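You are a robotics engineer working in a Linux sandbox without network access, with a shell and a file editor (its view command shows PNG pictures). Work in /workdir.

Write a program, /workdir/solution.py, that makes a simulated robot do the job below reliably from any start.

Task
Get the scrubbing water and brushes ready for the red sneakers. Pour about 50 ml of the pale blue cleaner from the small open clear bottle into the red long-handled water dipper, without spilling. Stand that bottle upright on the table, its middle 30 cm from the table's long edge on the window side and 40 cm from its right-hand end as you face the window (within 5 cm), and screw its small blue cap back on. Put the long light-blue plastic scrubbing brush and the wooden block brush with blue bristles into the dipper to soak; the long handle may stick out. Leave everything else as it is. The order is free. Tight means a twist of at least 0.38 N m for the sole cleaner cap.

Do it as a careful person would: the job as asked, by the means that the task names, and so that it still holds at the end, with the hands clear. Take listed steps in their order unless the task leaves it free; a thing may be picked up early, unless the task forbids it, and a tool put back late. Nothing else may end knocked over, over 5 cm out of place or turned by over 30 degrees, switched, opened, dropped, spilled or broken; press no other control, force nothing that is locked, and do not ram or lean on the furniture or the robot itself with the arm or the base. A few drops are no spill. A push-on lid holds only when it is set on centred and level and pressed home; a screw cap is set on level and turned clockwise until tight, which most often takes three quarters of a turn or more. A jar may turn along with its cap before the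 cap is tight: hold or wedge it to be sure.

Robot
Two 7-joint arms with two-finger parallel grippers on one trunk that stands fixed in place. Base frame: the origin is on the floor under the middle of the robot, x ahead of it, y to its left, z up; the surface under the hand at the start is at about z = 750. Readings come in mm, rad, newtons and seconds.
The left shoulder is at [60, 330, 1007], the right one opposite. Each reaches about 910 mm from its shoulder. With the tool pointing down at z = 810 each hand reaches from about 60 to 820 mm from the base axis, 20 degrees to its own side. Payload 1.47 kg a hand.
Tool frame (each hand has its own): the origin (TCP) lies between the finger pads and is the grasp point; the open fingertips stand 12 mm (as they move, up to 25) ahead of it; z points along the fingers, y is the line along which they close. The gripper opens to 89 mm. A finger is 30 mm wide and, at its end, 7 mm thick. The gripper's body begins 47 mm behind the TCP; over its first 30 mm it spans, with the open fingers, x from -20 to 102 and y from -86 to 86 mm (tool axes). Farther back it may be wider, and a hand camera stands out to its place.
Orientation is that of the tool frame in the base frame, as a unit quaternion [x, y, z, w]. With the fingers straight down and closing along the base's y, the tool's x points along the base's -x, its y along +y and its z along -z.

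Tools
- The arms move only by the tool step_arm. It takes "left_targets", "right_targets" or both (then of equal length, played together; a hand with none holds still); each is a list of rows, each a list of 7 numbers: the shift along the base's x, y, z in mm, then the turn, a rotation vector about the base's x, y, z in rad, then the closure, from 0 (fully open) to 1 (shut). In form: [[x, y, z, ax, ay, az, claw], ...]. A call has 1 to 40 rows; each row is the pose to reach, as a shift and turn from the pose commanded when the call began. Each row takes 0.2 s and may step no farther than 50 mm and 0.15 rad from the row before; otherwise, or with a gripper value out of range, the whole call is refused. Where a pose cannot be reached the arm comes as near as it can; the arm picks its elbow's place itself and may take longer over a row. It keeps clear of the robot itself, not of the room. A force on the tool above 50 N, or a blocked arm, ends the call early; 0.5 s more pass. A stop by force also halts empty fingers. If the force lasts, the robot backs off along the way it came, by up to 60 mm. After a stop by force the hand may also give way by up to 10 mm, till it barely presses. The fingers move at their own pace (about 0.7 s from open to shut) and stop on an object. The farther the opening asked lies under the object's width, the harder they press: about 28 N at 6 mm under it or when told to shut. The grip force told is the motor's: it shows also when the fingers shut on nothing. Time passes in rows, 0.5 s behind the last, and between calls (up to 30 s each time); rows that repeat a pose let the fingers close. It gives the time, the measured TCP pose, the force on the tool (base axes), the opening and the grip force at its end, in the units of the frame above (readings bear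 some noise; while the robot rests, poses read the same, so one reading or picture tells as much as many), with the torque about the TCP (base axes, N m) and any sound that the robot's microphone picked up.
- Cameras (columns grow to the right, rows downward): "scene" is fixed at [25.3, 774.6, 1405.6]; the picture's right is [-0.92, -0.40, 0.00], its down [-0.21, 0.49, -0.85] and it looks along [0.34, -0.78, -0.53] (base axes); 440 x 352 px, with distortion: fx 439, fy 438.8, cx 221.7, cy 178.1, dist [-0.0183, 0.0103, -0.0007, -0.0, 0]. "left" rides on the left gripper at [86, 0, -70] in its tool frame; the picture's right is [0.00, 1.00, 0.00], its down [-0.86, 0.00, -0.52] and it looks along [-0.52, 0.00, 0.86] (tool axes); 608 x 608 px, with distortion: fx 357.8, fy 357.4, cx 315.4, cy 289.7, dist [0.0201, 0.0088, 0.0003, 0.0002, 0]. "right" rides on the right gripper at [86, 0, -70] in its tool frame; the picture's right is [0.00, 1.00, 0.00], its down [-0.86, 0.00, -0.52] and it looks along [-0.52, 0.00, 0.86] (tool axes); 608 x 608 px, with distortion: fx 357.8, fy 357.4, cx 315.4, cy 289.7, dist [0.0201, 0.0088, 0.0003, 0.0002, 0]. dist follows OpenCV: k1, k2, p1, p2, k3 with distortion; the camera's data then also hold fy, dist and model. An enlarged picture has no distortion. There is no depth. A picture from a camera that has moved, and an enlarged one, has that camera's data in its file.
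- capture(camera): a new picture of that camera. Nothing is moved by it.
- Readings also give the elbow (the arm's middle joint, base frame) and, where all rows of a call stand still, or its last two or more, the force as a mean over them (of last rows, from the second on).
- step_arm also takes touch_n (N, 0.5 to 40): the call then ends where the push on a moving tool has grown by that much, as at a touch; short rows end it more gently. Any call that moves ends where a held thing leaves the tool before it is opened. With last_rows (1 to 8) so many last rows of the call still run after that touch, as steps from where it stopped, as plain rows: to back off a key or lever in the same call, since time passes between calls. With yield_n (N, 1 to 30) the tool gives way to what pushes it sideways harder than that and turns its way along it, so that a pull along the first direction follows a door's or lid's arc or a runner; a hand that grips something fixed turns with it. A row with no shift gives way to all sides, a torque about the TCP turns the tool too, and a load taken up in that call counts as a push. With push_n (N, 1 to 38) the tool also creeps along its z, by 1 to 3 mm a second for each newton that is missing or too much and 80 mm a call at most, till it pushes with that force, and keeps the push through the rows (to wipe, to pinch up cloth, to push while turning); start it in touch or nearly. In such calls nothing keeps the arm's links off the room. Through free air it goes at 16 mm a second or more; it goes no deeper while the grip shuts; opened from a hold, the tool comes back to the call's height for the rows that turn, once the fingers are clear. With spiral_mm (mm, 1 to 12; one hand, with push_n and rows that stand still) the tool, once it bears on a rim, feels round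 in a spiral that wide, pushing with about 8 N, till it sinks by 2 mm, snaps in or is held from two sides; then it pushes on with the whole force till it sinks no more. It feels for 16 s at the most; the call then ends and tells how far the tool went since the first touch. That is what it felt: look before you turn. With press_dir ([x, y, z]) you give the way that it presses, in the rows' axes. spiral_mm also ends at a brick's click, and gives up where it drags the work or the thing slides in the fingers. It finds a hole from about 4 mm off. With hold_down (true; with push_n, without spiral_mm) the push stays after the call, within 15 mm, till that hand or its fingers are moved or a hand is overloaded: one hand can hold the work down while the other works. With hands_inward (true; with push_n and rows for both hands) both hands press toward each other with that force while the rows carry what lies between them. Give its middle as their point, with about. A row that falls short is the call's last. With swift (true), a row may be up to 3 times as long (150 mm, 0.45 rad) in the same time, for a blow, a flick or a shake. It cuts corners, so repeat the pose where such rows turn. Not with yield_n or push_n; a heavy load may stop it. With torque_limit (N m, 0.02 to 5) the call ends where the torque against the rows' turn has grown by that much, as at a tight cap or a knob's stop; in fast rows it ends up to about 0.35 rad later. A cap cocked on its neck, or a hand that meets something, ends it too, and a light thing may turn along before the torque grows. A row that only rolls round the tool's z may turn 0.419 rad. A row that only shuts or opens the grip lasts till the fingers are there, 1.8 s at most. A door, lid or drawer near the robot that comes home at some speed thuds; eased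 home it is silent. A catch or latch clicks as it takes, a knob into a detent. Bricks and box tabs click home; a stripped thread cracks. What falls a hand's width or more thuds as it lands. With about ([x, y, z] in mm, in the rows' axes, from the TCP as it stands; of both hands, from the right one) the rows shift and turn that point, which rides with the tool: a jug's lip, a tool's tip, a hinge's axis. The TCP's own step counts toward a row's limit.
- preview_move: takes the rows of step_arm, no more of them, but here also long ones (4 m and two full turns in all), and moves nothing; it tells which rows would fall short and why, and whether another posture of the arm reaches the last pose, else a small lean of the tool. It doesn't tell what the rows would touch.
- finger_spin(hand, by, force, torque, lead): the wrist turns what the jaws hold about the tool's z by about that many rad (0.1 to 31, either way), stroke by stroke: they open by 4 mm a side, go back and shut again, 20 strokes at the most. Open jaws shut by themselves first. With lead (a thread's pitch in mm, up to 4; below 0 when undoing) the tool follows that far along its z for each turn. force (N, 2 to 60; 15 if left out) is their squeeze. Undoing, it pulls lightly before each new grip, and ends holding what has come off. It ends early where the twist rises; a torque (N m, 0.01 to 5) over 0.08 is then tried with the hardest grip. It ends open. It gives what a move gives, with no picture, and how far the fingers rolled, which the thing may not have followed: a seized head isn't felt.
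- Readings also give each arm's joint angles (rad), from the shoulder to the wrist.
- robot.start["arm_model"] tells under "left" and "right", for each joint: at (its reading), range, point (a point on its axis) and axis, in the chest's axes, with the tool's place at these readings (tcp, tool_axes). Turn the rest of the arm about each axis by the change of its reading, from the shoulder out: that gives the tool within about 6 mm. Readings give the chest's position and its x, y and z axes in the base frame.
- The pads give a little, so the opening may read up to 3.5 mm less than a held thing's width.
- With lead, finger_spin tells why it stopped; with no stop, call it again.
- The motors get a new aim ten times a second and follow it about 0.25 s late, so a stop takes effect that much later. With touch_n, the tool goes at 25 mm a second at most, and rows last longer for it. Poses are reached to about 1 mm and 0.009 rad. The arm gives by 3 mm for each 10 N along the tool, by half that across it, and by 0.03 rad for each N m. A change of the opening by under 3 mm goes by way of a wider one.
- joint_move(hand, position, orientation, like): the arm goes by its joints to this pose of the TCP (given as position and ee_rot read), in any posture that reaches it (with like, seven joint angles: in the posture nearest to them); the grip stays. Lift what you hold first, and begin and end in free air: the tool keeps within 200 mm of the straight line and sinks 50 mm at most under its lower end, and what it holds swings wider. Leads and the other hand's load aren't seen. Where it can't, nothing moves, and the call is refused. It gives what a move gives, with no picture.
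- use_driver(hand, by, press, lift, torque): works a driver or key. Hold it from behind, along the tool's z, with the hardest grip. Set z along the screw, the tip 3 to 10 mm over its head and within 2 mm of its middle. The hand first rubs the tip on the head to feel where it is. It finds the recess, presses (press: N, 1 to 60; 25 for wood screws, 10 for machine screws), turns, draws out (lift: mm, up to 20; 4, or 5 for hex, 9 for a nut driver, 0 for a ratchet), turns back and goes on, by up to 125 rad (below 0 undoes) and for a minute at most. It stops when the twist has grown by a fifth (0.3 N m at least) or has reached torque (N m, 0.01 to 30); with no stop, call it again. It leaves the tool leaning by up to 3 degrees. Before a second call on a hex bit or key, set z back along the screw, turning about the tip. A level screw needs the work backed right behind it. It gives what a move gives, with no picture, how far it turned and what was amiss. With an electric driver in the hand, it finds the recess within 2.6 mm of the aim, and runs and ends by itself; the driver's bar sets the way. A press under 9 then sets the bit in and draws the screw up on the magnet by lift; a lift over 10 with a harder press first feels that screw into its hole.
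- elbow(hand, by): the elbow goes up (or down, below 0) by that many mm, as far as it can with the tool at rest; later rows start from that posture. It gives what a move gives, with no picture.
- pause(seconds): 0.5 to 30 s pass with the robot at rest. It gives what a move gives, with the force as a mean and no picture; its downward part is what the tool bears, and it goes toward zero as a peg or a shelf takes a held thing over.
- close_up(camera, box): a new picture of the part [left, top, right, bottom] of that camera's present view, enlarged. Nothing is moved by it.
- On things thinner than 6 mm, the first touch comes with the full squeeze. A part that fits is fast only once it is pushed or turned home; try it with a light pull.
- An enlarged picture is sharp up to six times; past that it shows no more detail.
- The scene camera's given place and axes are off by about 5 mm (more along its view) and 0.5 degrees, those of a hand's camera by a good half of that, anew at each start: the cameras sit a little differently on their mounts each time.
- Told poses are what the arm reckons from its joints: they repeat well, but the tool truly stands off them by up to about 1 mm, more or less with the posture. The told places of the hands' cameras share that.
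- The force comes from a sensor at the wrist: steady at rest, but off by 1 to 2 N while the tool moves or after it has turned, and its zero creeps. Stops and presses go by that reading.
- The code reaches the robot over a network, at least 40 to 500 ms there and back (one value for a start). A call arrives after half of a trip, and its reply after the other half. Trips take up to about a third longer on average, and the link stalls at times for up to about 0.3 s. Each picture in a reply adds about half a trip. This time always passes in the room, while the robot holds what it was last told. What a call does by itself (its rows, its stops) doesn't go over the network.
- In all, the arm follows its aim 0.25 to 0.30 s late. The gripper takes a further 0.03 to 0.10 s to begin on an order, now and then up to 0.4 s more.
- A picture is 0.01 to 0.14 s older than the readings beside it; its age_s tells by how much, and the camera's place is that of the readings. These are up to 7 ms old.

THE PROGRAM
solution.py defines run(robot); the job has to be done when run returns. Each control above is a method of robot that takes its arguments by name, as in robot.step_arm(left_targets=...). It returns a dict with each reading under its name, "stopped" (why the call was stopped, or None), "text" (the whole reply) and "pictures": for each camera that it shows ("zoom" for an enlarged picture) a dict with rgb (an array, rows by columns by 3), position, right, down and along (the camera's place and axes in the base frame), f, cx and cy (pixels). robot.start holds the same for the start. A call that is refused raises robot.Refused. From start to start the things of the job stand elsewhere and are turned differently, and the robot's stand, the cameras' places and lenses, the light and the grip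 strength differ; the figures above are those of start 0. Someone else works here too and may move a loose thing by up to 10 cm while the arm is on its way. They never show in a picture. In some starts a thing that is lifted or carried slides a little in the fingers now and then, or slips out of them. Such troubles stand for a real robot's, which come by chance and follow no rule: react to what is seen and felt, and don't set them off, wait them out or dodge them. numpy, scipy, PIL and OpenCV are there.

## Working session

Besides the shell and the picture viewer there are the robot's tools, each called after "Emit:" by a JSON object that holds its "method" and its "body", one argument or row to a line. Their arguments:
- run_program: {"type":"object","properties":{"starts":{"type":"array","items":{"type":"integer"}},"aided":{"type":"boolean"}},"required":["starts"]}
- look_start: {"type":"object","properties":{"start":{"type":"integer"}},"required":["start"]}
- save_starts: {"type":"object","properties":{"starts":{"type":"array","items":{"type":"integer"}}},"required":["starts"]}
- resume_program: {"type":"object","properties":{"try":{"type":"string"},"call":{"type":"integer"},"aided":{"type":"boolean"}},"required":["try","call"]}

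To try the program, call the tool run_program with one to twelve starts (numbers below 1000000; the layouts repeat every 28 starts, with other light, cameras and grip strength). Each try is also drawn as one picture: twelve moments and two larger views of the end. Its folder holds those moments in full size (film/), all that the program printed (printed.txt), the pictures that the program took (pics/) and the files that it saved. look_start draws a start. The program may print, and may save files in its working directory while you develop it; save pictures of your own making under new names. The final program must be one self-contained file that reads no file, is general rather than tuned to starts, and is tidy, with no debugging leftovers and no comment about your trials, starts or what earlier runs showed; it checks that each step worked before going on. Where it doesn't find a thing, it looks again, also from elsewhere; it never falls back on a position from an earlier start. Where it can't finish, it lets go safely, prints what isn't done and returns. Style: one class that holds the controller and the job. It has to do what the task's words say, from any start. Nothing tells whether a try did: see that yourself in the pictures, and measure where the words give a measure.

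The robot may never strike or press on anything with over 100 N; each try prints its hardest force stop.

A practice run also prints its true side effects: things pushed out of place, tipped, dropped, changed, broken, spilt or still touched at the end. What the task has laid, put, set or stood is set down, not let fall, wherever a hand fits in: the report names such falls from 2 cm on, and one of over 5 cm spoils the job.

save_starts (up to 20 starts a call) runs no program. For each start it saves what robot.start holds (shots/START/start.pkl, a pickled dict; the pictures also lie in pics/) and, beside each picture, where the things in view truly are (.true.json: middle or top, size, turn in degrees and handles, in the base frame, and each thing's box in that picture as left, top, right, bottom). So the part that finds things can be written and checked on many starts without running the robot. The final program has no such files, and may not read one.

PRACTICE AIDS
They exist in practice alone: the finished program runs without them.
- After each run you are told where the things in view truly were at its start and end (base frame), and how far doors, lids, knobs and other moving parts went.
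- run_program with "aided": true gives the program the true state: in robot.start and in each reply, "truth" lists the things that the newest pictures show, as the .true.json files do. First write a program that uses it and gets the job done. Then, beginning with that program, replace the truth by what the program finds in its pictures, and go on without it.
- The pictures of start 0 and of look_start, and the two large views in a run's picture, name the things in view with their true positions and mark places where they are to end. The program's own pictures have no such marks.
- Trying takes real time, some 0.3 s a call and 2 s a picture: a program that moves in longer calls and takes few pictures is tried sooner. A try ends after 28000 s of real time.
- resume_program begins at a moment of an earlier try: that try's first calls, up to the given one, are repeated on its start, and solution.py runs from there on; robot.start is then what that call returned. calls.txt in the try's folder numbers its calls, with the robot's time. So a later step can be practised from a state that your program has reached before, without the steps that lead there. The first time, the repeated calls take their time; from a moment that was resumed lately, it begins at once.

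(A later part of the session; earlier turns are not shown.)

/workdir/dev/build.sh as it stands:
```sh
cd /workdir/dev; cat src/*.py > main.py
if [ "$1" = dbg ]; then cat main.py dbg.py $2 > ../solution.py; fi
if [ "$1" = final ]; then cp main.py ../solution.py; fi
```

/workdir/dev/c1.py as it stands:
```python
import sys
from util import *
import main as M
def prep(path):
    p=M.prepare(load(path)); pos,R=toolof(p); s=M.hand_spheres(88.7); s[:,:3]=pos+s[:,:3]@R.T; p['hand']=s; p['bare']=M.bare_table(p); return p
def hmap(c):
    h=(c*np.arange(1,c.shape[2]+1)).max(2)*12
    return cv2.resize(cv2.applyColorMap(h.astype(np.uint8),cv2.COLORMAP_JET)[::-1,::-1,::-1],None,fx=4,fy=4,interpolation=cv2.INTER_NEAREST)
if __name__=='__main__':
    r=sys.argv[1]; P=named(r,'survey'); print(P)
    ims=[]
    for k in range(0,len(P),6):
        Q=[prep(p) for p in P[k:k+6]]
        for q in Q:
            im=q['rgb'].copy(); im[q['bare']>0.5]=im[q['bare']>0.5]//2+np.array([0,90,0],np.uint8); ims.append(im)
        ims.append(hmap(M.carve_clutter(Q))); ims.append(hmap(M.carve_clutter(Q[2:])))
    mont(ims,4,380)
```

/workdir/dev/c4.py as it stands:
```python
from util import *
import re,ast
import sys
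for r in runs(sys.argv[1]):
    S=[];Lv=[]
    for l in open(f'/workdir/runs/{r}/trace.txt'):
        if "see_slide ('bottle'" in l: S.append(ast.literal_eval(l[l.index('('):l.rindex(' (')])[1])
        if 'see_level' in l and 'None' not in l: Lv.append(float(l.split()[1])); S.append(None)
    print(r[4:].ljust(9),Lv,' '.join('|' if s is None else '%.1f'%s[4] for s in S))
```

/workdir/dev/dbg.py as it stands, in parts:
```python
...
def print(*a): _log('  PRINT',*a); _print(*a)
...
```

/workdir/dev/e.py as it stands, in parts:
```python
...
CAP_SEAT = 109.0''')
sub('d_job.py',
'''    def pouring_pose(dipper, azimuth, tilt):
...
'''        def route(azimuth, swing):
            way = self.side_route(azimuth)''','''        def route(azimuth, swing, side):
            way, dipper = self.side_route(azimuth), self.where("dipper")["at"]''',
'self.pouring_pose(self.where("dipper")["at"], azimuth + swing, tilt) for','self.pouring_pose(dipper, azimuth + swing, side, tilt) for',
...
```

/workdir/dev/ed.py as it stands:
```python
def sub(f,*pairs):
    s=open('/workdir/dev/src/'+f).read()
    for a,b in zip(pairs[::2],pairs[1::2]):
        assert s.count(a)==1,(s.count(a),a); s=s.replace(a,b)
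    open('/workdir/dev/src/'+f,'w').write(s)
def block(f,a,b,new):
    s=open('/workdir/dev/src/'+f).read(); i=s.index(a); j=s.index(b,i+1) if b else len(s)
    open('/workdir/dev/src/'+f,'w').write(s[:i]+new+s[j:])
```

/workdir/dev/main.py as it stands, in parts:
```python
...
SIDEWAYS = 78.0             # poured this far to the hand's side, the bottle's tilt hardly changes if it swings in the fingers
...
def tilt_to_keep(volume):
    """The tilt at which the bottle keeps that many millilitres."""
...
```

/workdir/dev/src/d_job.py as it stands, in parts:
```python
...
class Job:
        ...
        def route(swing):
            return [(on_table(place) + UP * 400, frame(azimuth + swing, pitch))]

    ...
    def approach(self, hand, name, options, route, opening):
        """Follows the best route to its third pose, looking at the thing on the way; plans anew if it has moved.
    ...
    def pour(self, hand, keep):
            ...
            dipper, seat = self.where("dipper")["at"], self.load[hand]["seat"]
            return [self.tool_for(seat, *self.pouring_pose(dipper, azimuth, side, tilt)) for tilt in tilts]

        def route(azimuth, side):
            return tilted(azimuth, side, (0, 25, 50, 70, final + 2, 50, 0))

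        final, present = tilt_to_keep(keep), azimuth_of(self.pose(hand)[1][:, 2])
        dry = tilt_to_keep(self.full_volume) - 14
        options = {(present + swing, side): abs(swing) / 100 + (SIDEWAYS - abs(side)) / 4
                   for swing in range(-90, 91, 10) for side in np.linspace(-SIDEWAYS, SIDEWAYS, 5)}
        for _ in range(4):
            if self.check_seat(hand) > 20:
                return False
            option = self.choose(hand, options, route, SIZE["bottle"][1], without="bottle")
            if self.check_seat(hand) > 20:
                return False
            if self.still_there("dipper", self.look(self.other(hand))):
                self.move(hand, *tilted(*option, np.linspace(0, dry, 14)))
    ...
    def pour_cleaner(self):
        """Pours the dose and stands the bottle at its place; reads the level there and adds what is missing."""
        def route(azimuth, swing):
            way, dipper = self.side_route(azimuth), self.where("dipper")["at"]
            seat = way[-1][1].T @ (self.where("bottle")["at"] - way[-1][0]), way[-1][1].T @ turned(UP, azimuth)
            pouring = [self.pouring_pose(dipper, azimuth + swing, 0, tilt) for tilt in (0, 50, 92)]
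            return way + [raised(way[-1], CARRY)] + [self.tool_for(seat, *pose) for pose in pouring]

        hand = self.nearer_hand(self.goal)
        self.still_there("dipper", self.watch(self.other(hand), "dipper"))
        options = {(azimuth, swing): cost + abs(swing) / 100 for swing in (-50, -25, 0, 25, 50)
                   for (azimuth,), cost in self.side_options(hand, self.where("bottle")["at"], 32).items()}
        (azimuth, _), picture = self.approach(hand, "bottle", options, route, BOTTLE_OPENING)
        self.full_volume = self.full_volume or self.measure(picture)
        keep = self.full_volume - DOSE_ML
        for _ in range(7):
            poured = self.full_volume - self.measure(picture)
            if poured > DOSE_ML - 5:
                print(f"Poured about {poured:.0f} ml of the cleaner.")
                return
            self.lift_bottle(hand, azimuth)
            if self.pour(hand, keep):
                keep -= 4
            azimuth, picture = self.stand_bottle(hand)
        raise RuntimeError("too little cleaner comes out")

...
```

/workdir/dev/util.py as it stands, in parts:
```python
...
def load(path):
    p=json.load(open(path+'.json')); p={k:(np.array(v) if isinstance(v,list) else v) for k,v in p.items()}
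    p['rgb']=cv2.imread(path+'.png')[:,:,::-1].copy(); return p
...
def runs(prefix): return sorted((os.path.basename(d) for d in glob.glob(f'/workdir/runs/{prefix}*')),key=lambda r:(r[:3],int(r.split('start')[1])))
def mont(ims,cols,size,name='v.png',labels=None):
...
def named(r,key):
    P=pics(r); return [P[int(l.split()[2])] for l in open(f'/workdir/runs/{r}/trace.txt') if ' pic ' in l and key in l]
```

```bash
cd /workdir/dev; python3 - <<'E'
from ed import *
sub('d_job.py','''        def route(azimuth, swing):
            way, dipper''','''        def route(azimuth, swing, side):
            way, dipper''',
'azimuth + swing, 0, tilt) for tilt in (0, 50, 92)','azimuth + swing, side, tilt) for tilt in (0, 50, 88)',
'''        options = {(azimuth, swing): cost + abs(swing) / 100 for swing in (-50, -25, 0, 25, 50)''','''        options = {(azimuth, swing, side): cost for swing in range(-100, 101, 25) for side in (-SIDEWAYS, SIDEWAYS)''',
'(azimuth, _), picture = self.approach(hand, "bottle", options, route','(azimuth, *_), picture = self.approach(hand, "bottle", options, route',
'''        options = {(present + swing, side): abs(swing) / 100 + (SIDEWAYS - abs(side)) / 4
                   for swing in range(-90, 91, 10) for side in np.linspace(-SIDEWAYS, SIDEWAYS, 5)}''','''        options = {(present + swing, side): abs(swing) / 100 for swing in range(-130, 131, 5) for side in (-SIDEWAYS, SIDEWAYS)}''')
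E
sh build.sh; time ( (python3 fake.py 029 pour stand 2>&1 | cut -c1-230 | grep -v -e '^The cap' -e '^$') & (python3 fake.py 024 pour stand 2>&1 | cut -c1-230| grep -v -e '^The cap' -e '^$' > /tmp/b); wait ); cat /tmp/b
```

```text
14 [ 733 -138] [ 521 -230] [407  16] [387 198] [296 121] [ 658 -214]  pour_cl 49 100 -78 c3 [ 0.1 -0.  -0.1  2.2  1.6  0.8 -2.1]  pour 154 -78 c2 [ 0.2  0.3  0.1  1.9  0.7  1.9 -2.5]  stand_b 44 c2 [ 0.1  0.  -0.1  2.3  1.9  0.7 -
103 [ 633 -157] [ 522 -231] [408  16] [388 197] [297 122] [ 660 -215]  pour_cl 58 100 -78 c5 [ 0.2 -0.3 -0.3  2.4  1.4  1.  -2.1]  pour 153 -78 c2 [ 0.2  0.3  0.1  1.9  0.8  1.9 -2.5]  stand_b 44 c2 [ 0.1  0.  -0.1  2.3  1.9  0.7 
105 [ 609 -103] [ 521 -231] [409  18] [388 199] [294 120] [ 658 -217]  pour_cl 77 75 -78 c3 [ 0.1 -0.1 -0.1  2.2  1.4  1.2 -2.1]  pour 152 -78 c3 [ 0.3  0.4  0.1  1.8  0.8  1.8 -2.4]  stand_b 49 c2 [ 0.2  0.  -0.1  2.3  1.9  0.7 -
112 [ 638 -108] [ 522 -227] [411  16] [388 198] [299 119] [ 654 -214]  pour_cl 69 75 -78 c12 [ 0.   0.1 -0.1  2.1  1.4  1.2 -2.1]  pour 144 -78 c17 [ 0.2  0.4  0.1  1.8  0.8  1.8 -2.4]  stand_b 43 c1 [ 0.1  0.1 -0.   2.2  1.9  0.7
113 [ 560 -138] [ 520 -231] [408  15] [389 198] [296 122] [ 655 -217]  pour_cl 79 75 -78 c4 [-0.1 -0.1 -0.2  2.3  1.2  1.4 -2.1]  pour 154 -78 c2 [ 0.2  0.4  0.1  1.9  0.7  1.9 -2.5]  stand_b 44 c3 [ 0.1 -0.  -0.1  2.3  1.9  0.7 -
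114 [ 641 -135] [ 520 -231] [409  15] [387 197] [296 121] [ 655 -218]  pour_cl 71 75 -78 c3 [ 0.1  0.1 -0.1  2.   1.4  1.2 -2. ]  pour 151 -78 c2 [ 0.3  0.5  0.1  1.6  0.8  1.9 -2.4]  stand_b 47 c1 [ 0.1  0.2 -0.   2.1  1.9  0.7 -
115 [ 622 -152] [ 521 -230] [409  14] [389 195] [296 118] [ 662 -215]  pour_cl 72 75 -78 c3 [ 0.  -0.1 -0.2  2.2  1.4  1.2 -2.1]  pour 152 -78 c2 [ 0.3  0.4  0.1  1.8  0.8  1.8 -2.4]  stand_b 49 c2 [ 0.2  0.1 -0.1  2.3  1.9  0.7 -
116 [ 639 -115] [ 520 -231] [410  16] [388 195] [298 120] [ 654 -219]  pour_cl 73 75 -78 c8 [ 0.1  0.1 -0.1  2.   1.4  1.2 -2. ]  pour 148 -78 c6 [ 0.3  0.5  0.1  1.7  0.9  1.8 -2.4]  stand_b 47 c1 [ 0.1  0.2 -0.   2.1  1.9  0.7 -
117 [ 636 -122] [ 519 -231] [410  16] [390 200] [295 124] [ 665 -224]  pour_cl 72 75 -78 c3 [ 0.1  0.1 -0.1  2.   1.4  1.2 -2. ]  pour 152 -78 c3 [ 0.3  0.5  0.1  1.6  0.8  1.9 -2.4]  stand_b 46 c4 [ 0.1  0.2 -0.   2.1  1.9  0.7 -
118 [ 624 -141] [ 522 -228] [409  16] [391 197] [298 118] [ 662 -215]  pour_cl 71 75 -78 c3 [-0.2 -0.  -0.2  2.2  1.3  1.4 -2.1]  pour 146 -78 c2 [ 0.   0.2  0.2  2.   0.7  1.9 -2.5]  stand_b 47 c1 [-0.1  0.  -0.1  2.3  1.7  0.9 -
100 [ 716 -106] [ 519 -231] [407  15] [388 198] [295 120] [ 657 -218]  pour_cl 52 100 -78 c25 [ 0.4 -0.1 -0.3  2.2  1.6  0.8 -2.1]  pour 152 -78 c3 [ 0.2  0.3  0.1  1.9  0.8  1.9 -2.5]  stand_b 44 c2 [ 0.1  0.  -0.1  2.3  1.9  0.7
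101 [ 607 -159] [ 519 -231] [407  15] [387 197] [295 121] [ 660 -217]  pour_cl 75 75 -78 c3 [-0.1 -0.  -0.2  2.2  1.2  1.4 -2.1]  pour 150 -78 c2 [ 0.1  0.3  0.2  1.9  0.8  1.9 -2.5]  stand_b 44 c3 [ 0.1  0.  -0.1  2.3  1.9  0.7 -
102 [ 701 -156] [ 519 -226] [407  17] [389 198] [298 122] [ 661 -222]  pour_cl 47 100 -78 c12 [ 0.1 -0.  -0.1  2.2  1.6  0.8 -2.1]  pour 147 -78 c14 [ 0.2  0.4  0.1  1.8  0.8  1.9 -2.4]  stand_b 42 c1 [ 0.   0.2 -0.   2.1  1.9  0.
103 [ 631 -155] [ 522 -231] [408  16] [388 197] [297 123] [ 660 -215]  pour_cl 58 100 -78 c5 [ 0.2 -0.3 -0.3  2.4  1.4  1.  -2.1]  pour 153 -78 c2 [ 0.2  0.3  0.1  1.9  0.7  1.9 -2.5]  stand_b 44 c2 [ 0.1  0.  -0.1  2.3  1.9  0.7 
104 [ 707 -140] [ 518 -231] [406  16] [388 200] [295 124] [ 654 -213]  pour_cl 50 100 -78 c4 [ 0.4 -0.1 -0.4  2.3  1.6  0.8 -2.1]  pour 150 -78 c4 [ 0.2  0.3  0.1  1.9  0.8  1.9 -2.5]  stand_b 52 c1 [ 0.   0.  -0.1  2.3  1.7  0.9 
105 [ 606 -103] [ 521 -232] [408  17] [388 198] [294 120] [ 659 -216]  pour_cl 77 75 -78 c3 [ 0.1 -0.1 -0.1  2.2  1.4  1.2 -2.1]  pour 152 -78 c3 [ 0.3  0.4  0.1  1.8  0.8  1.8 -2.4]  stand_b 49 c6 [ 0.2  0.  -0.1  2.3  1.9  0.7 -
106 [ 658 -153] [ 518 -228] [408  15] [388 195] [295 117] [ 652 -212]  pour_cl 52 0 -78 c4 [-0.2 -0.1 -0.   2.2  1.5  1.  -2.1]  pour 57 -78 c2 [ 0.7 -0.5  0.2  2.8  2.6  0.4 -2.6]  stand_b 47 c2 [ 0.3  0.2 -0.4  2.2  1.8  0.9 -2.
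   MISS left [ 390.2    2.8 1060. ] [[0.6 0.9 0.2 0.5 0.1 2.6 0.3]]
107 [ 679 -142] [ 521 -230] [408  13] [391 196] [303 121] [ 659 -215]  pour_cl 62 75 -78 c4 [-0.2 -0.  -0.   2.2  1.4  1.2 -2.1]  pour 147 -78 c2 [ 0.   0.2  0.1  2.   0.7  1.9 -2.5]  stand_b 47 c1 [-0.1  0.  -0.1  2.3  1.7  0.9 -
108 [ 728 -140] [ 519 -233] [405  15] [386 198] [294 121] [ 661 -223]  pour_cl 49 100 -78 c3 [ 0.3 -0.1 -0.3  2.2  1.6  0.8 -2.1]  pour 149 -78 c3 [ 0.2  0.3  0.1  2.   0.8  1.8 -2.5]  stand_b 43 c2 [ 0.1  0.  -0.1  2.3  1.9  0.7 
109 [ 619 -151] [ 521 -229] [408  15] [388 198] [292 117] [ 645 -222]  pour_cl 72 75 -78 c3 [-0.2  0.3 -0.1  1.8  1.3  1.3 -2. ]  pour 147 -78 c3 [ 0.2  0.6  0.1  1.5  0.8  2.  -2.4]  stand_b 42 c0 [ 0.   0.3 -0.   2.   1.9  0.7 -
   MISS left [ 466.8   56.2 1060. ] [[ 0.9  0.9 -0.4  0.6 -0.2  2.4 -0.8]]
110 [ 724 -140] [ 520 -230] [408  14] [389 196] [298 119] [ 656 -220]  pour_cl 49 100 -78 c3 [ 0.4 -0.1 -0.4  2.2  1.6  0.8 -2.1]  pour 154 -78 c3 [ 0.2  0.4  0.1  1.8  0.7  1.9 -2.5]  stand_b 43 c3 [ 0.1 -0.  -0.1  2.3  1.9  0.7 
111 [ 592 -134] [ 519 -231] [406  15] [389 198] [298 121] [ 660 -216]  pour_cl 78 75 -78 c3 [-0.1 -0.1 -0.2  2.2  1.2  1.4 -2.1]  pour 153 -78 c2 [ 0.2  0.3  0.1  1.9  0.7  1.9 -2.5]  stand_b 44 c2 [ 0.1  0.  -0.1  2.3  1.9  0.7 -
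real	2m3.471s
user	3m40.350s
sys	0m1.400s
```

```bash
cd /workdir/dev; sh build.sh dbg; cat tr.sh; cat t8.py
```

```text
# tr.sh run from to
sed 's/, /,/g; s/<module>\///; s/\.0\([],]\)/\1/g; s/stopped in row/row/; s/ hand): the /) /' /workdir/runs/$1/trace.txt | grep -v "preview every\| pic " | awk -v a=$2 -v b=$3 '/^[0-9]/{n=$1} n>=a&&n<=b' | cut -c1-${4:-190}
import sys; from util import *; import main as M
ims=[];lab=[]
for r in runs(sys.argv[1]):
    p=M.prepare(load(named(r,'look_into_dipper')[-1])); c=np.r_[np.array([408,17])+off(r),820]
    u,v=M.project(p,c).astype(int); ims.append(p['rgb'][max(v-120,0):v+120,max(u-120,0):u+120]); lab.append(r)
mont(ims,4,330,labels=lab)
```

Emit:
{"method": "run_program", "body": {
  "starts": [112,106,105,119]
}}

```text
start 112: the program ran to its end; ended at 289 s after 160 calls; force stops 0; side effects: none; picture: runs/030_start112/film.png
truly, at the start (base frame, mm): sole cleaner bottle middle [637.0, -106.0, 808.0], turned 133.0 degrees; red water dipper middle [368.0, -41.0, 812.0], turned -125.0 degrees; right table top top [606.0, -380.0, 750.0], turned -90.0 degrees; blue scrubbing brush middle [389.0, 197.0, 765.0], turned -111.0 degrees; blue-bristled block brush middle [295.0, 120.0, 771.0], turned -90.0 degrees; soap pump middle [499.0, 102.0, 912.0], slid to -0.0 (shut 0.0, open 10.0); pump top middle [498.0, 106.0, 823.0], turned -90.0 degrees; soap pump bottle middle [498.0, 106.0, 813.0], turned -90.0 degrees; white spray cap middle [589.0, 68.0, 867.0], turned -102.0 degrees; white cleaner spray button middle [592.0, 111.0, 856.0], slid to -0.0 (shut 0.0, open 4.0); clear spray cap middle [592.0, 111.0, 848.0], turned -90.0 degrees; right red sneaker middle [535.0, 353.0, 801.0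], turned -41.0 degrees; waterproofing spray can middle [589.0, 68.0, 805.0], turned -102.0 degrees; white cleaner spray middle [592.0, 111.0, 798.0], turned -90.0 degrees; sole cleaner cap middle [520.0, -230.0, 757.0], turned -90.0 degrees; phone middle [396.0, -352.0, 755.0], turned -95.0 degrees
truly, at the end (base frame, mm): sole cleaner bottle middle [653.0, -218.0, 808.0], turned 105.0 degrees; red water dipper middle [368.0, -41.0, 812.0], turned -125.0 degrees; right table top top [606.0, -380.0, 750.0], turned -90.0 degrees; blue scrubbing brush middle [359.0, 21.0, 873.0], turned 140.0 degrees; blue-bristled block brush middle [415.0, 30.0, 819.0], turned 153.0 degrees; soap pump middle [499.0, 102.0, 912.0], slid to -0.0 (shut 0.0, open 10.0); pump top middle [498.0, 106.0, 823.0], turned -90.0 degrees; glass jar middle [665.0, -415.0, 836.0], turned -90.0 degrees; small spray bottle trigger middle [839.0, -521.0, 930.0], turned to -0.0 degrees (shut 0.0, open 20.0); sole cleaner cap middle [653.0, -218.0, 862.0], turned -163.0 degrees; white spray cap middle [589.0, 68.0, 867.0], turned -102.0 degrees; soap pump bottle middle [498.0, 106.0, 813.0], turned -90.0 degrees; white cleaner spray button middle [592.0, 111.0, 856.0], slid to -0.0 (shut 0.0, open 4.0); clear spray cap middle [592.0, 111.0, 848.0], turned -90.0 degrees; waterproofing spray can middle [589.0, 68.0, 805.0], turned -102.0 degrees; white cleaner spray middle [592.0, 111.0, 798.0], turned -90.0 degrees
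truly, parts that move: soap pump slides from 0 (shut) to 10 (open) mm: -0 at the start, -0 to -0 on the way, -0 at the end; white cleaner spray button slides from 0 (shut) to 4 (open) mm: -0 at the start, -0 to -0 on the way, -0 at the end; small spray bottle trigger turns from 0 (shut) to 20 (open) degrees: -0 at the start, -0 to -0 on the way, -0 at the end
Poured about 49 ml of the cleaner.
The cap is tight after 352 degrees.
The block brush is in the dipper.
The long brush is in the dipper.
The job is done.

start 106: the program ran to its end; ended at 281 s after 160 calls; force stops 0; side effects: none; picture: runs/030_start106/film.png
truly, at the start (base frame, mm): sole cleaner bottle middle [655.0, -203.0, 808.0], turned 7.0 degrees; red water dipper middle [368.0, -91.0, 812.0], turned -125.0 degrees; right table top top [606.0, -430.0, 750.0], turned -90.0 degrees; blue scrubbing brush middle [389.0, 147.0, 765.0], turned -111.0 degrees; blue-bristled block brush middle [295.0, 70.0, 771.0], turned -90.0 degrees; soap pump middle [499.0, 52.0, 912.0], slid to -0.0 (shut 0.0, open 10.0); pump top middle [498.0, 56.0, 823.0], turned -90.0 degrees; white spray cap middle [589.0, 18.0, 867.0], turned -102.0 degrees; soap pump bottle middle [498.0, 56.0, 813.0], turned -90.0 degrees; white cleaner spray button middle [592.0, 61.0, 856.0], slid to -0.0 (shut 0.0, open 4.0); clear spray cap middle [592.0, 61.0, 848.0], turned -90.0 degrees; waterproofing spray can middle [589.0, 18.0, 805.0], turned -102.0 degrees; white cleaner spray middle [592.0, 61.0, 798.0], turned -90.0 degrees; right red sneaker middle [535.0, 303.0, 801.0], turned -41.0 degrees; phone middle [396.0, -402.0, 755.0], turned -95.0 degrees; sole cleaner cap middle [520.0, -280.0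, 757.0], turned -90.0 degrees
truly, at the end (base frame, mm): sole cleaner bottle middle [652.0, -264.0, 808.0], turned -11.0 degrees; red water dipper middle [368.0, -91.0, 812.0], turned -125.0 degrees; right table top top [606.0, -430.0, 750.0], turned -90.0 degrees; blue scrubbing brush middle [360.0, -28.0, 872.0], turned 140.0 degrees; blue-bristled block brush middle [416.0, -20.0, 819.0], turned 151.0 degrees; soap pump middle [499.0, 52.0, 912.0], slid to -0.0 (shut 0.0, open 10.0); pump top middle [498.0, 56.0, 823.0], turned -90.0 degrees; glass jar middle [665.0, -465.0, 836.0], turned -90.0 degrees; sole cleaner cap middle [652.0, -264.0, 862.0], turned -168.0 degrees; small spray bottle trigger middle [839.0, -571.0, 930.0], turned to -0.0 degrees (shut 0.0, open 20.0); white spray cap middle [589.0, 18.0, 867.0], turned -102.0 degrees; soap pump bottle middle [498.0, 56.0, 813.0], turned -90.0 degrees; white cleaner spray button middle [592.0, 61.0, 856.0], slid to -0.0 (shut 0.0, open 4.0); clear spray cap middle [592.0, 61.0, 848.0], turned -90.0 degrees; waterproofing spray can middle [589.0, 18.0, 805.0], turned -102.0 degrees; white cleaner spray middle [592.0, 61.0, 798.0], turned -90.0 degrees
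truly, parts that move: soap pump slides from 0 (shut) to 10 (open) mm: -0 at the start, -0 to -0 on the way, -0 at the end; white cleaner spray button slides from 0 (shut) to 4 (open) mm: -0 at the start, -0 to -0 on the way, -0 at the end; small spray bottle trigger turns from 0 (shut) to 20 (open) degrees: -0 at the start, -0 to -0 on the way, -0 at the end
Poured about 49 ml of the cleaner.
The cap is tight after 353 degrees.
The block brush is in the dipper.
The long brush is in the dipper.
The job is done.

start 105: the program ran to its end; ended at 290 s after 170 calls; force stops 0; side effects: none; picture: runs/030_start105/film.png
truly, at the start (base frame, mm): sole cleaner bottle middle [557.0, -54.0, 808.0], turned 68.0 degrees; red water dipper middle [318.0, 9.0, 812.0], turned -125.0 degrees; right table top top [556.0, -330.0, 750.0], turned -90.0 degrees; blue scrubbing brush middle [339.0, 247.0, 765.0], turned -111.0 degrees; blue-bristled block brush middle [245.0, 170.0, 771.0], turned -90.0 degrees; soap pump middle [449.0, 152.0, 912.0], slid to -0.0 (shut 0.0, open 10.0); pump top middle [448.0, 156.0, 823.0], turned -90.0 degrees; white spray cap middle [539.0, 118.0, 867.0], turned -102.0 degrees; white cleaner spray button middle [542.0, 161.0, 856.0], slid to -0.0 (shut 0.0, open 4.0); clear spray cap middle [542.0, 161.0, 848.0], turned -90.0 degrees; soap pump bottle middle [448.0, 156.0, 813.0], turned -90.0 degrees; waterproofing spray can middle [539.0, 118.0, 805.0], turned -102.0 degrees; sole cleaner cap middle [470.0, -180.0, 757.0], turned -90.0 degrees; white cleaner spray middle [542.0, 161.0, 798.0], turned -90.0 degrees; right red sneaker middle [485.0, 403.0, 801.0], turned -41.0 degrees; phone middle [346.0,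 -302.0, 755.0], turned -95.0 degrees
truly, at the end (base frame, mm): sole cleaner bottle middle [610.0, -166.0, 808.0], turned 41.0 degrees; red water dipper middle [318.0, 9.0, 812.0], turned -125.0 degrees; right table top top [556.0, -330.0, 750.0], turned -90.0 degrees; blue scrubbing brush middle [324.0, 87.0, 869.0], turned 127.0 degrees; blue-bristled block brush middle [366.0, 84.0, 817.0], turned 154.0 degrees; soap pump middle [449.0, 152.0, 912.0], slid to -0.0 (shut 0.0, open 10.0); pump top middle [448.0, 156.0, 823.0], turned -90.0 degrees; glass jar middle [615.0, -365.0, 836.0], turned -90.0 degrees; small spray bottle trigger middle [789.0, -471.0, 930.0], turned to -0.0 degrees (shut 0.0, open 20.0); sole cleaner cap middle [610.0, -166.0, 862.0], turned -178.0 degrees; white spray cap middle [539.0, 118.0, 867.0], turned -102.0 degrees; soap pump bottle middle [448.0, 156.0, 813.0], turned -90.0 degrees; white cleaner spray button middle [542.0, 161.0, 856.0], slid to -0.0 (shut 0.0, open 4.0); clear spray cap middle [542.0, 161.0, 848.0], turned -90.0 degrees; waterproofing spray can middle [539.0, 118.0, 805.0], turned -102.0 degrees; white cleaner spray middle [542.0, 161.0, 798.0], turned -90.0 degrees
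truly, parts that move: soap pump slides from 0 (shut) to 10 (open) mm: -0 at the start, -0 to -0 on the way, -0 at the end; white cleaner spray button slides from 0 (shut) to 4 (open) mm: -0 at the start, -0 to -0 on the way, -0 at the end; small spray bottle trigger turns from 0 (shut) to 20 (open) degrees: -0 at the start, -0 to -0 on the way, -0 at the end
Poured about 50 ml of the cleaner.
The cap is tight after 352 degrees.
The block brush is in the dipper.
The long brush is in the dipper.
The job is done.

start 119: the program ran to its end; ended at 310 s after 160 calls; force stops 0; side effects: none; picture: runs/030_start119/film.png
truly, at the start (base frame, mm): sole cleaner bottle middle [553.0, -195.0, 808.0], turned -138.0 degrees; red water dipper middle [318.0, -91.0, 812.0], turned -125.0 degrees; right table top top [556.0, -430.0, 750.0], turned -90.0 degrees; blue scrubbing brush middle [339.0, 147.0, 765.0], turned -111.0 degrees; blue-bristled block brush middle [245.0, 70.0, 771.0], turned -90.0 degrees; soap pump middle [449.0, 52.0, 912.0], slid to -0.0 (shut 0.0, open 10.0); pump top middle [448.0, 56.0, 823.0], turned -90.0 degrees; white spray cap middle [539.0, 18.0, 867.0], turned -102.0 degrees; white cleaner spray button middle [542.0, 61.0, 856.0], slid to -0.0 (shut 0.0, open 4.0); clear spray cap middle [542.0, 61.0, 848.0], turned -90.0 degrees; soap pump bottle middle [448.0, 56.0, 813.0], turned -90.0 degrees; waterproofing spray can middle [539.0, 18.0, 805.0], turned -102.0 degrees; white cleaner spray middle [542.0, 61.0, 798.0], turned -90.0 degrees; right red sneaker middle [485.0, 303.0, 801.0], turned -41.0 degrees; sole cleaner cap middle [470.0, -280.0, 757.0], turned -90.0 degrees; phone middle [346.0, -402.0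, 755.0], turned -95.0 degrees
truly, at the end (base frame, mm): sole cleaner bottle middle [612.0, -271.0, 808.0], turned -164.0 degrees; red water dipper middle [318.0, -91.0, 812.0], turned -125.0 degrees; right table top top [556.0, -430.0, 750.0], turned -90.0 degrees; blue scrubbing brush middle [317.0, -7.0, 873.0], turned 113.0 degrees; blue-bristled block brush middle [371.0, -25.0, 819.0], turned 126.0 degrees; soap pump middle [449.0, 52.0, 912.0], slid to -0.0 (shut 0.0, open 10.0); pump top middle [448.0, 56.0, 823.0], turned -90.0 degrees; glass jar middle [615.0, -465.0, 836.0], turned -90.0 degrees; small spray bottle trigger middle [789.0, -571.0, 930.0], turned to -0.0 degrees (shut 0.0, open 20.0); sole cleaner cap middle [612.0, -271.0, 862.0], turned -170.0 degrees; white spray cap middle [539.0, 18.0, 867.0], turned -102.0 degrees; soap pump bottle middle [448.0, 56.0, 813.0], turned -90.0 degrees; white cleaner spray button middle [542.0, 61.0, 856.0], slid to -0.0 (shut 0.0, open 4.0); clear spray cap middle [542.0, 61.0, 848.0], turned -90.0 degrees; waterproofing spray can middle [539.0, 18.0, 805.0], turned -102.0 degrees; white cleaner spray middle [542.0, 61.0, 798.0], turned -90.0 degrees
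truly, parts that move: soap pump slides from 0 (shut) to 10 (open) mm: -0 at the start, -0 to -0 on the way, -0 at the end; white cleaner spray button slides from 0 (shut) to 4 (open) mm: -0 at the start, -0 to -0 on the way, -0 at the end; small spray bottle trigger turns from 0 (shut) to 20 (open) degrees: -0 at the start, -0 to -0 on the way, -0 at the end
Poured about 47 ml of the cleaner.
The cap is tight after 353 degrees.
The block brush is in the dipper.
The long brush is in the dipper.
The job is done.
```

View /workdir/runs/030_start119/film.png

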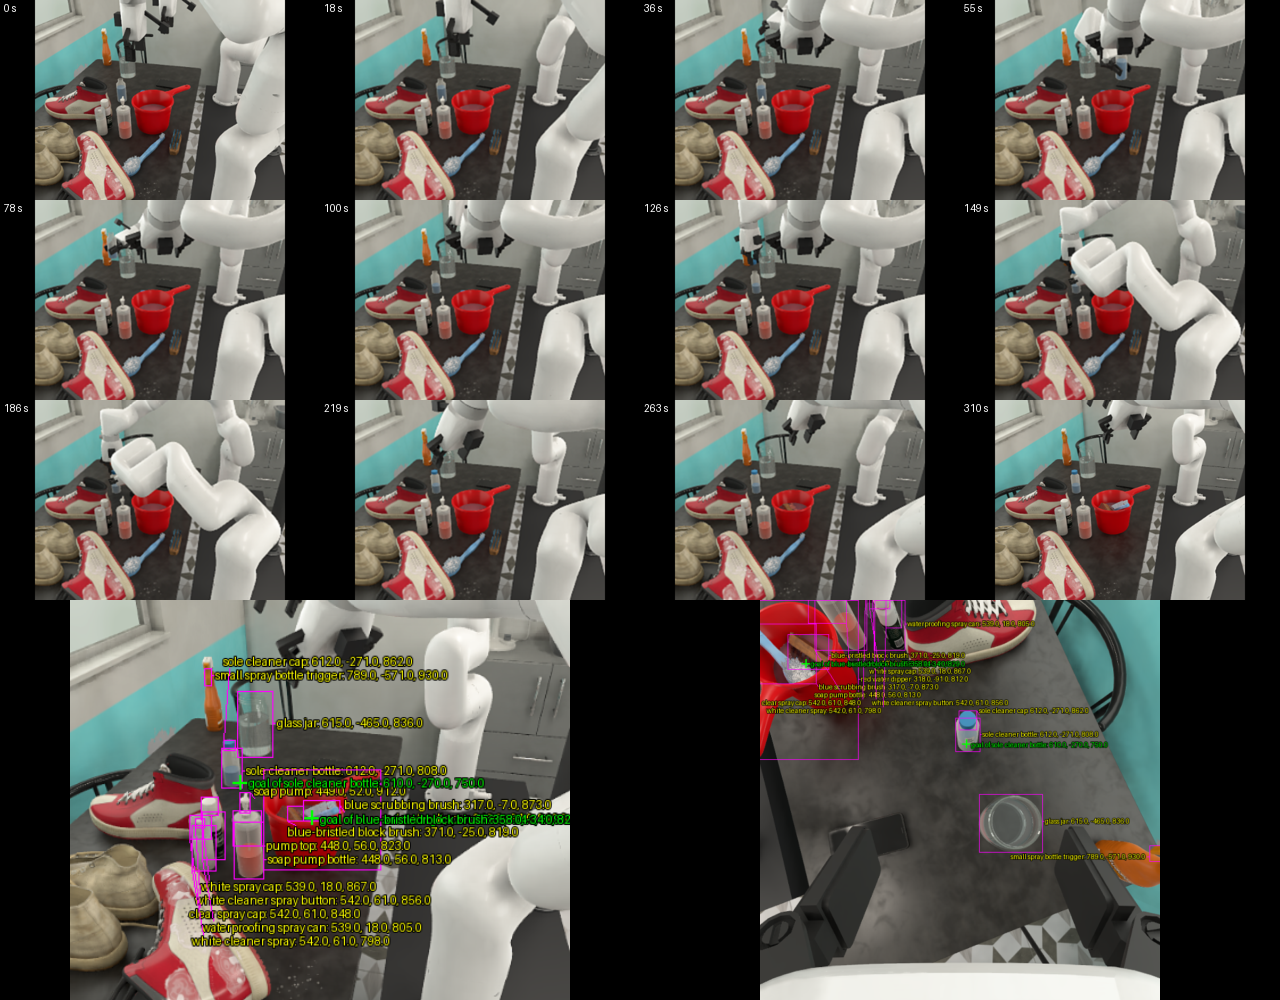

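```bash
cd /workdir/dev; python3 c4.py 030; sh tr.sh 030_start119 16 48 230
```

```text
start105  [73.5, 73.5, 37.75] | | -0.5 -0.4 -0.3 -0.2 -0.2 -0.0 |
start106  [73.0, 73.0, 37.5] | | -0.1 0.1 -0.1 0.3 -0.3 -0.2 |
start112  [72.75, 72.75, 37.5] | | -0.3 -0.3 -0.3 -0.0 -0.2 -0.2 |
start119  [73.75, 73.75, 39.75] | | -0.1 -0.1 -0.5 -0.4 -0.3 -0.1 |
16 36.3 pour_cleaner/approach/choose r [524.7,-284.4,1060.1] F [-0.3,-0.2,0] T [0.02,0.03,-0.03] w 88.9 0.0 q [-0.2,-0.1,-0.2,2.2,1.2,1.4,-2.1]  
     choose [71.1,75,-78] (2.5s)
18 38.4 pour_cleaner/approach/move r [524.5,-285.5,909.4] F [-0.3,0,0] T [0.01,0.01,-0.05] w 72.0 0.1 q [-0.2,0.2,-0.2,2.3,1.3,1.4,-2.5]  
     still_there ('bottle',True,{'at': [553.3,-192.4,750],'foot': [553.3,-192.4,751.1],'share': 1.0}) (0.1s)
20 40.3 pour_cleaner/approach/move r [523.4,-281.3,829.6] F [-0.2,-0.3,0.2] T [-0.01,0.02,-0.02] w 72.0 0.0 q [-0.2,0.4,-0.2,2.3,1.4,1.3,-2.7]  
     still_there ('bottle',True,{'at': [553.6,-192,750],'foot': [553.6,-192,751.1],'share': 1.0}) (0.1s)
     see_level 73.75 (0.1s)
     see_level 73.75 (0.1s)
22 43.2 pour_cleaner/lift_bottle/move r [553.4,-191.7,794.5] F [-0.2,-0.3,0.4] T [-0.04,0.04,-0.03] w 72.0 0.0 q [-0.1,0.5,-0,2.2,1.6,1.2,-2.7]  
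23 45.2 lift_bottle/take/grip r [553.2,-191.6,794.8] F [-0.1,-0.5,0.2] T [-0.02,0.03,0] w 42.8 28.1 q [-0.1,0.5,-0,2.2,1.6,1.2,-2.7]  
     see_slide ('bottle',[-0.9,0.7,2.7,-0.3,-0.1],0.79) (0.4s)
25 50.2 pour_cleaner/lift_bottle/move r [553.1,-192.2,985.4] F [-0.2,-0.2,-0.8] T [-0.02,0.04,-0.03] w 42.8 28.2 q [-0.1,0.1,-0.1,2.3,1.4,1.2,-2.3]  
     see_slide ('bottle',[-0.9,0.5,3,-0.2,-0.1],0.81) (0.4s)
     rate_routes ([2.5,2.7,3.2,3.3],[-0.1,0.1,-0.1,2.3,1.4,1.2,-2.3]) (0.3s)
28 55.2 pour/choose/move r [334.8,-99.9,985.1] F [0.2,-0.1,-1.2] T [-0.04,-0.04,-0.07] w 42.8 27.7 q [0.1,0.2,0.1,2,0.7,1.9,-2.5]  
     choose [146,-78] (0.4s)
     see_slide ('bottle',[-1.7,0.6,1,0,-0.5],0.88) (0.3s)
     still_there ('dipper',True,{'at': [361.4,-32.7,750],'foot': [361.4,-32.7,750.9],'share': 0.96}) (0.1s)
31 60.6 pour_cleaner/pour/move r [320.8,-132.9,921.6] F [0.2,0.2,-1.3] T [-0.07,-0.02,-0.13] w 42.8 27.4 q [0.3,0.5,0,1.9,0.5,2,-1.6]  
     still_there ('dipper',True,{'at': [361.4,-32.8,750],'foot': [361.4,-32.8,750.3],'share': 0.96}) (0.1s)
33 70.2 pour_cleaner/pour/move r [321.4,-132.5,920.1] F [0,0.1,-0.8] T [-0.06,-0.02,-0.17] w 42.8 26.8 q [0.2,0.5,0.1,1.8,0.4,2,-1.6]  
34 73.2 pour_cleaner/pour/move r [333.5,-99.9,987.1] F [-0.2,0.1,-0.5] T [-0.08,-0.08,-0.06] w 42.8 27.6 q [0.1,0.2,0.1,2,0.7,1.9,-2.5]  
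     rate_routes ([1.4,3.2,3.4,18.4],[0.1,0.2,0.1,2,0.8,1.9,-2.5]) (0.1s)
36 78.0 stand_bottle/choose/move r [612.8,-267.6,985.6] F [-0.5,-0.2,-0.3] T [-0.01,0.07,-0.02] w 42.8 27.3 q [-0.1,0,-0,2.3,1.7,0.9,-2.3]  
     choose [46.4] (0.2s)
     see_slide ('bottle',[-1.3,0.5,1,-0.3,-0.4],0.82) (0.3s)
38 81.1 pour_cleaner/stand_bottle/move r [612.6,-267.7,857.1] F [-0.3,-0.2,-0.4] T [0.02,0.07,0.03] w 42.8 27.0 q [-0.1,0.4,-0,2.3,1.9,1,-2.6]  
     see_slide ('bottle',[-1.4,0.9,2.3,-0.1,-0.3],0.75) (0.4s)
40 87.4 stand_bottle/set_down/move r [613.4,-267.5,795] F [0.2,0.1,0.2] T [0.01,0.01,0.01] w 42.8 27.5 q [-0.1,0.5,-0.1,2.2,2,1.1,-2.8] STOP row 23 (right) force on the tool changed by as much as was asked; the commanded pose now 
     see_slide ('bottle',[-1.1,0.7,2.7,-0.2,-0.1],0.76) (0.4s)
42 89.9 stand_bottle/let_go/grip r [612.3,-267.8,795] F [-0.2,0,-0.1] T [0.01,-0.02,-0.01] w 71.6 0.0 q [-0.1,0.5,-0.1,2.2,2,1.1,-2.8]  
43 91.7 pour_cleaner/stand_bottle/move r [548.9,-335.5,829.3] F [0.1,-0.1,0] T [0.01,0,0.02] w 71.6 0.1 q [-0.2,0.3,-0.2,2.4,1.8,1.2,-2.7]  
     still_there ('bottle',True,{'at': [613.1,-267.2,750],'foot': [613.1,-267.2,750.9],'share': 1.0}) (0.1s)
     see_level 39.75 (0.1s)
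  PRINT Poured about 47 ml of the cleaner.
     rate_routes ([0,0,0],[-0.6,0.1,-0,1.5,0.7,1.7,-1.8]) (0.0s)
45 94.6 choose/rise/move r [549.3,-336.1,1060.4] F [-0.1,0.1,0] T [0,-0.01,-0.01] w 71.6 0.0 q [-0.2,-0.2,-0.2,2.4,1.4,1,-2.1]  
46 96.8 watch/go_to/choose r [541,-464.9,1150.2] F [0,0.3,-0.1] T [-0.03,-0.01,-0.05] w 71.6 0.2 q [-0.5,0.1,-0.1,1.5,0.7,1.7,-1.8]  
     choose [0] (0.1s)
     still_there ('bottle',True,{'at': [613.2,-264.2,750],'foot': [613.2,-264.2,743],'share': 1.0}) (0.2s)
     rate_routes ([0.5,0.5,0.5,0.5],[0.1,-0.2,0,2,0,1.4,-0.9]) (0.6s)
48 100.2 pick_cap/approach/choose r [471.3,-280.6,1059.8] F [0.3,0.6,-0.3] T [-0.1,0.01,-0.04] w 71.6 0.0 q [0.1,-0.2,0,2,0,1.3,-2.5]  
     choose [60,90] (0.7s)
```

```bash
cd /workdir/dev; cat util.py | head -60; python3 - <<'E'
from util import *
ims=[]
for r in runs('030'):
    L=named(r,'pour/look')
    ims.append(load(L[-1])['rgb'])
mont(ims,2,500)
import main as M
print(M.tilt_to_keep(100),M.tilt_to_keep(50))
E
```

```text
import json, pickle, numpy as np, glob, os
def truth(s):
    T={}
    for c in ('scene','left','right'):
        for t in json.load(open(f'/workdir/shots/{s}/pics/000_{c}.true.json'))['things']:
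            T.setdefault(t['name'],dict(t)).setdefault('cams',[]).append(c)
    return T
def start(s): return pickle.load(open(f'/workdir/shots/{s}/start.pkl','rb'))
import cv2
def load(path):
    p=json.load(open(path+'.json')); p={k:(np.array(v) if isinstance(v,list) else v) for k,v in p.items()}
    p['rgb']=cv2.imread(path+'.png')[:,:,::-1].copy(); return p
def KD(p): return np.array([[p['f'],0,p['cx']],[0,p.get('fy',p['f']),p['cy']],[0,0,1.]]),np.array(p.get('dist',np.zeros(5)),float)
def proj(p,X):
    X=np.atleast_2d(np.asarray(X,float)); R=np.array([p['right'],p['down'],p['along']]); c=(X-p['position'])@R.T
    K,D=KD(p); return cv2.projectPoints(c,np.zeros(3),np.zeros(3),K,D)[0][:,0]
def rays(p,uv):
    K,D=KD(p); n=cv2.undistortPoints(np.asarray(uv,float).reshape(-1,1,2),K,D)[:,0]
    R=np.array([p['right'],p['down'],p['along']]); d=np.c_[n,np.ones(len(n))]@R; return d/np.linalg.norm(d,axis=1)[:,None]
def onz(p,uv,z):
    d=rays(p,uv); return p['position']+d*((z-p['position'][2])/d[:,2])[:,None]
def plane_view(p,o,ex,ey,xr,yr,res):
    xs=np.arange(*xr,res); ys=np.arange(*yr,res)[::-1]
    G=np.asarray(o,float)+xs[None,:,None]*np.asarray(ex,float)+ys[:,None,None]*np.asarray(ey,float)
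    uv=proj(p,G.reshape(-1,3)).reshape(len(ys),len(xs),2).astype(np.float32)
    return cv2.remap(p['rgb'],uv[...,0],uv[...,1],cv2.INTER_CUBIC),xs,ys
def grid(im,xs,ys,step=10):
    im=im.copy(); o=im.copy()
    for v in np.arange(np.ceil(xs[0]/step)*step,xs[-1],step):
        i=int(np.argmin(abs(xs-v))); cv2.line(o,(i,0),(i,len(ys)),(255,255,0),1); cv2.putText(im,'%d'%v,(i+1,10),0,0.33,(255,255,0),1);cv2.putText(o,'%d'%v,(i+1,10),0,0.33,(255,255,0),1)
    for v in np.arange(np.ceil(ys[-1]/step)*step,ys[0],step):
        i=int(np.argmin(abs(ys-v))); cv2.line(o,(0,i),(len(xs),i),(255,255,0),1); cv2.putText(im,'%d'%v,(0,i-1),0,0.33,(255,255,0),1);cv2.putText(o,'%d'%v,(0,i-1),0,0.33,(255,255,0),1)
    return cv2.addWeighted(im,0.75,o,0.25,0)
def save(n,im): cv2.imwrite('/workdir/dev/'+n,im[:,:,::-1] if im.ndim==3 else im)
def hcat(ims):
    h=max(i.shape[0] for i in ims); return np.hstack([np.pad(i,((0,h-i.shape[0]),(0,0),(0,0))) for i in ims])
def vcat(ims):
    w=max(i.shape[1] for i in ims); return np.vstack([np.pad(i,((0,0),(0,w-i.shape[1]),(0,0))) for i in ims])
def pics(run):
    return [f[:-4] for f in sorted(glob.glob(f'/workdir/runs/{run}/pics/*.png')) if not os.path.basename(f).startswith('000')]
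def runs(prefix): return sorted((os.path.basename(d) for d in glob.glob(f'/workdir/runs/{prefix}*')),key=lambda r:(r[:3],int(r.split('start')[1])))
def mont(ims,cols,size,name='v.png',labels=None):
    out=[]
    for i,im in enumerate(ims):
        if im.ndim==2: im=np.dstack([im]*3)
        im=np.clip(im,0,255).astype(np.uint8); s=size/max(im.shape[:2]); im=cv2.resize(im,None,fx=s,fy=s,interpolation=cv2.INTER_AREA if s<1 else cv2.INTER_CUBIC)
        c=np.zeros((size,size,3),np.uint8); c[:im.shape[0],:im.shape[1]]=im[:size,:size]
        if labels: cv2.putText(c,labels[i],(3,12),0,0.42,(255,255,0),1)
        out.append(c)
    while len(out)%cols: out.append(np.zeros_like(out[0]))
    save(name,np.vstack([np.hstack(out[i:i+cols]) for i in range(0,len(out),cols)]))
def toolof(p):
    C=np.array([[0,1,0],[-.857,0,-.515],[-.515,0,.857]]); R=p['axes'].T@C; return p['position']-R@[86,0,-70],R
OFF={}
for ks,o in (((0,9,18),(0,0)),((1,14,16,17,19,20,24,26,27),(-50,0)),((2,4,5),(0,50)),((3,10,13,21),(-50,50)),((6,7,8,11,15,23),(-50,-50)),((12,22),(0,-50)),((25,),(50,0))):
    for k in ks: OFF[k]=np.array(o)
def off(r): return OFF[int(r.split('start')[1])%28]
def named(r,key):
    P=pics(r); return [P[int(l.split()[2])] for l in open(f'/workdir/runs/{r}/trace.txt') if ' pic ' in l and key in l]
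76.36133120022458 87.20709730386176
```

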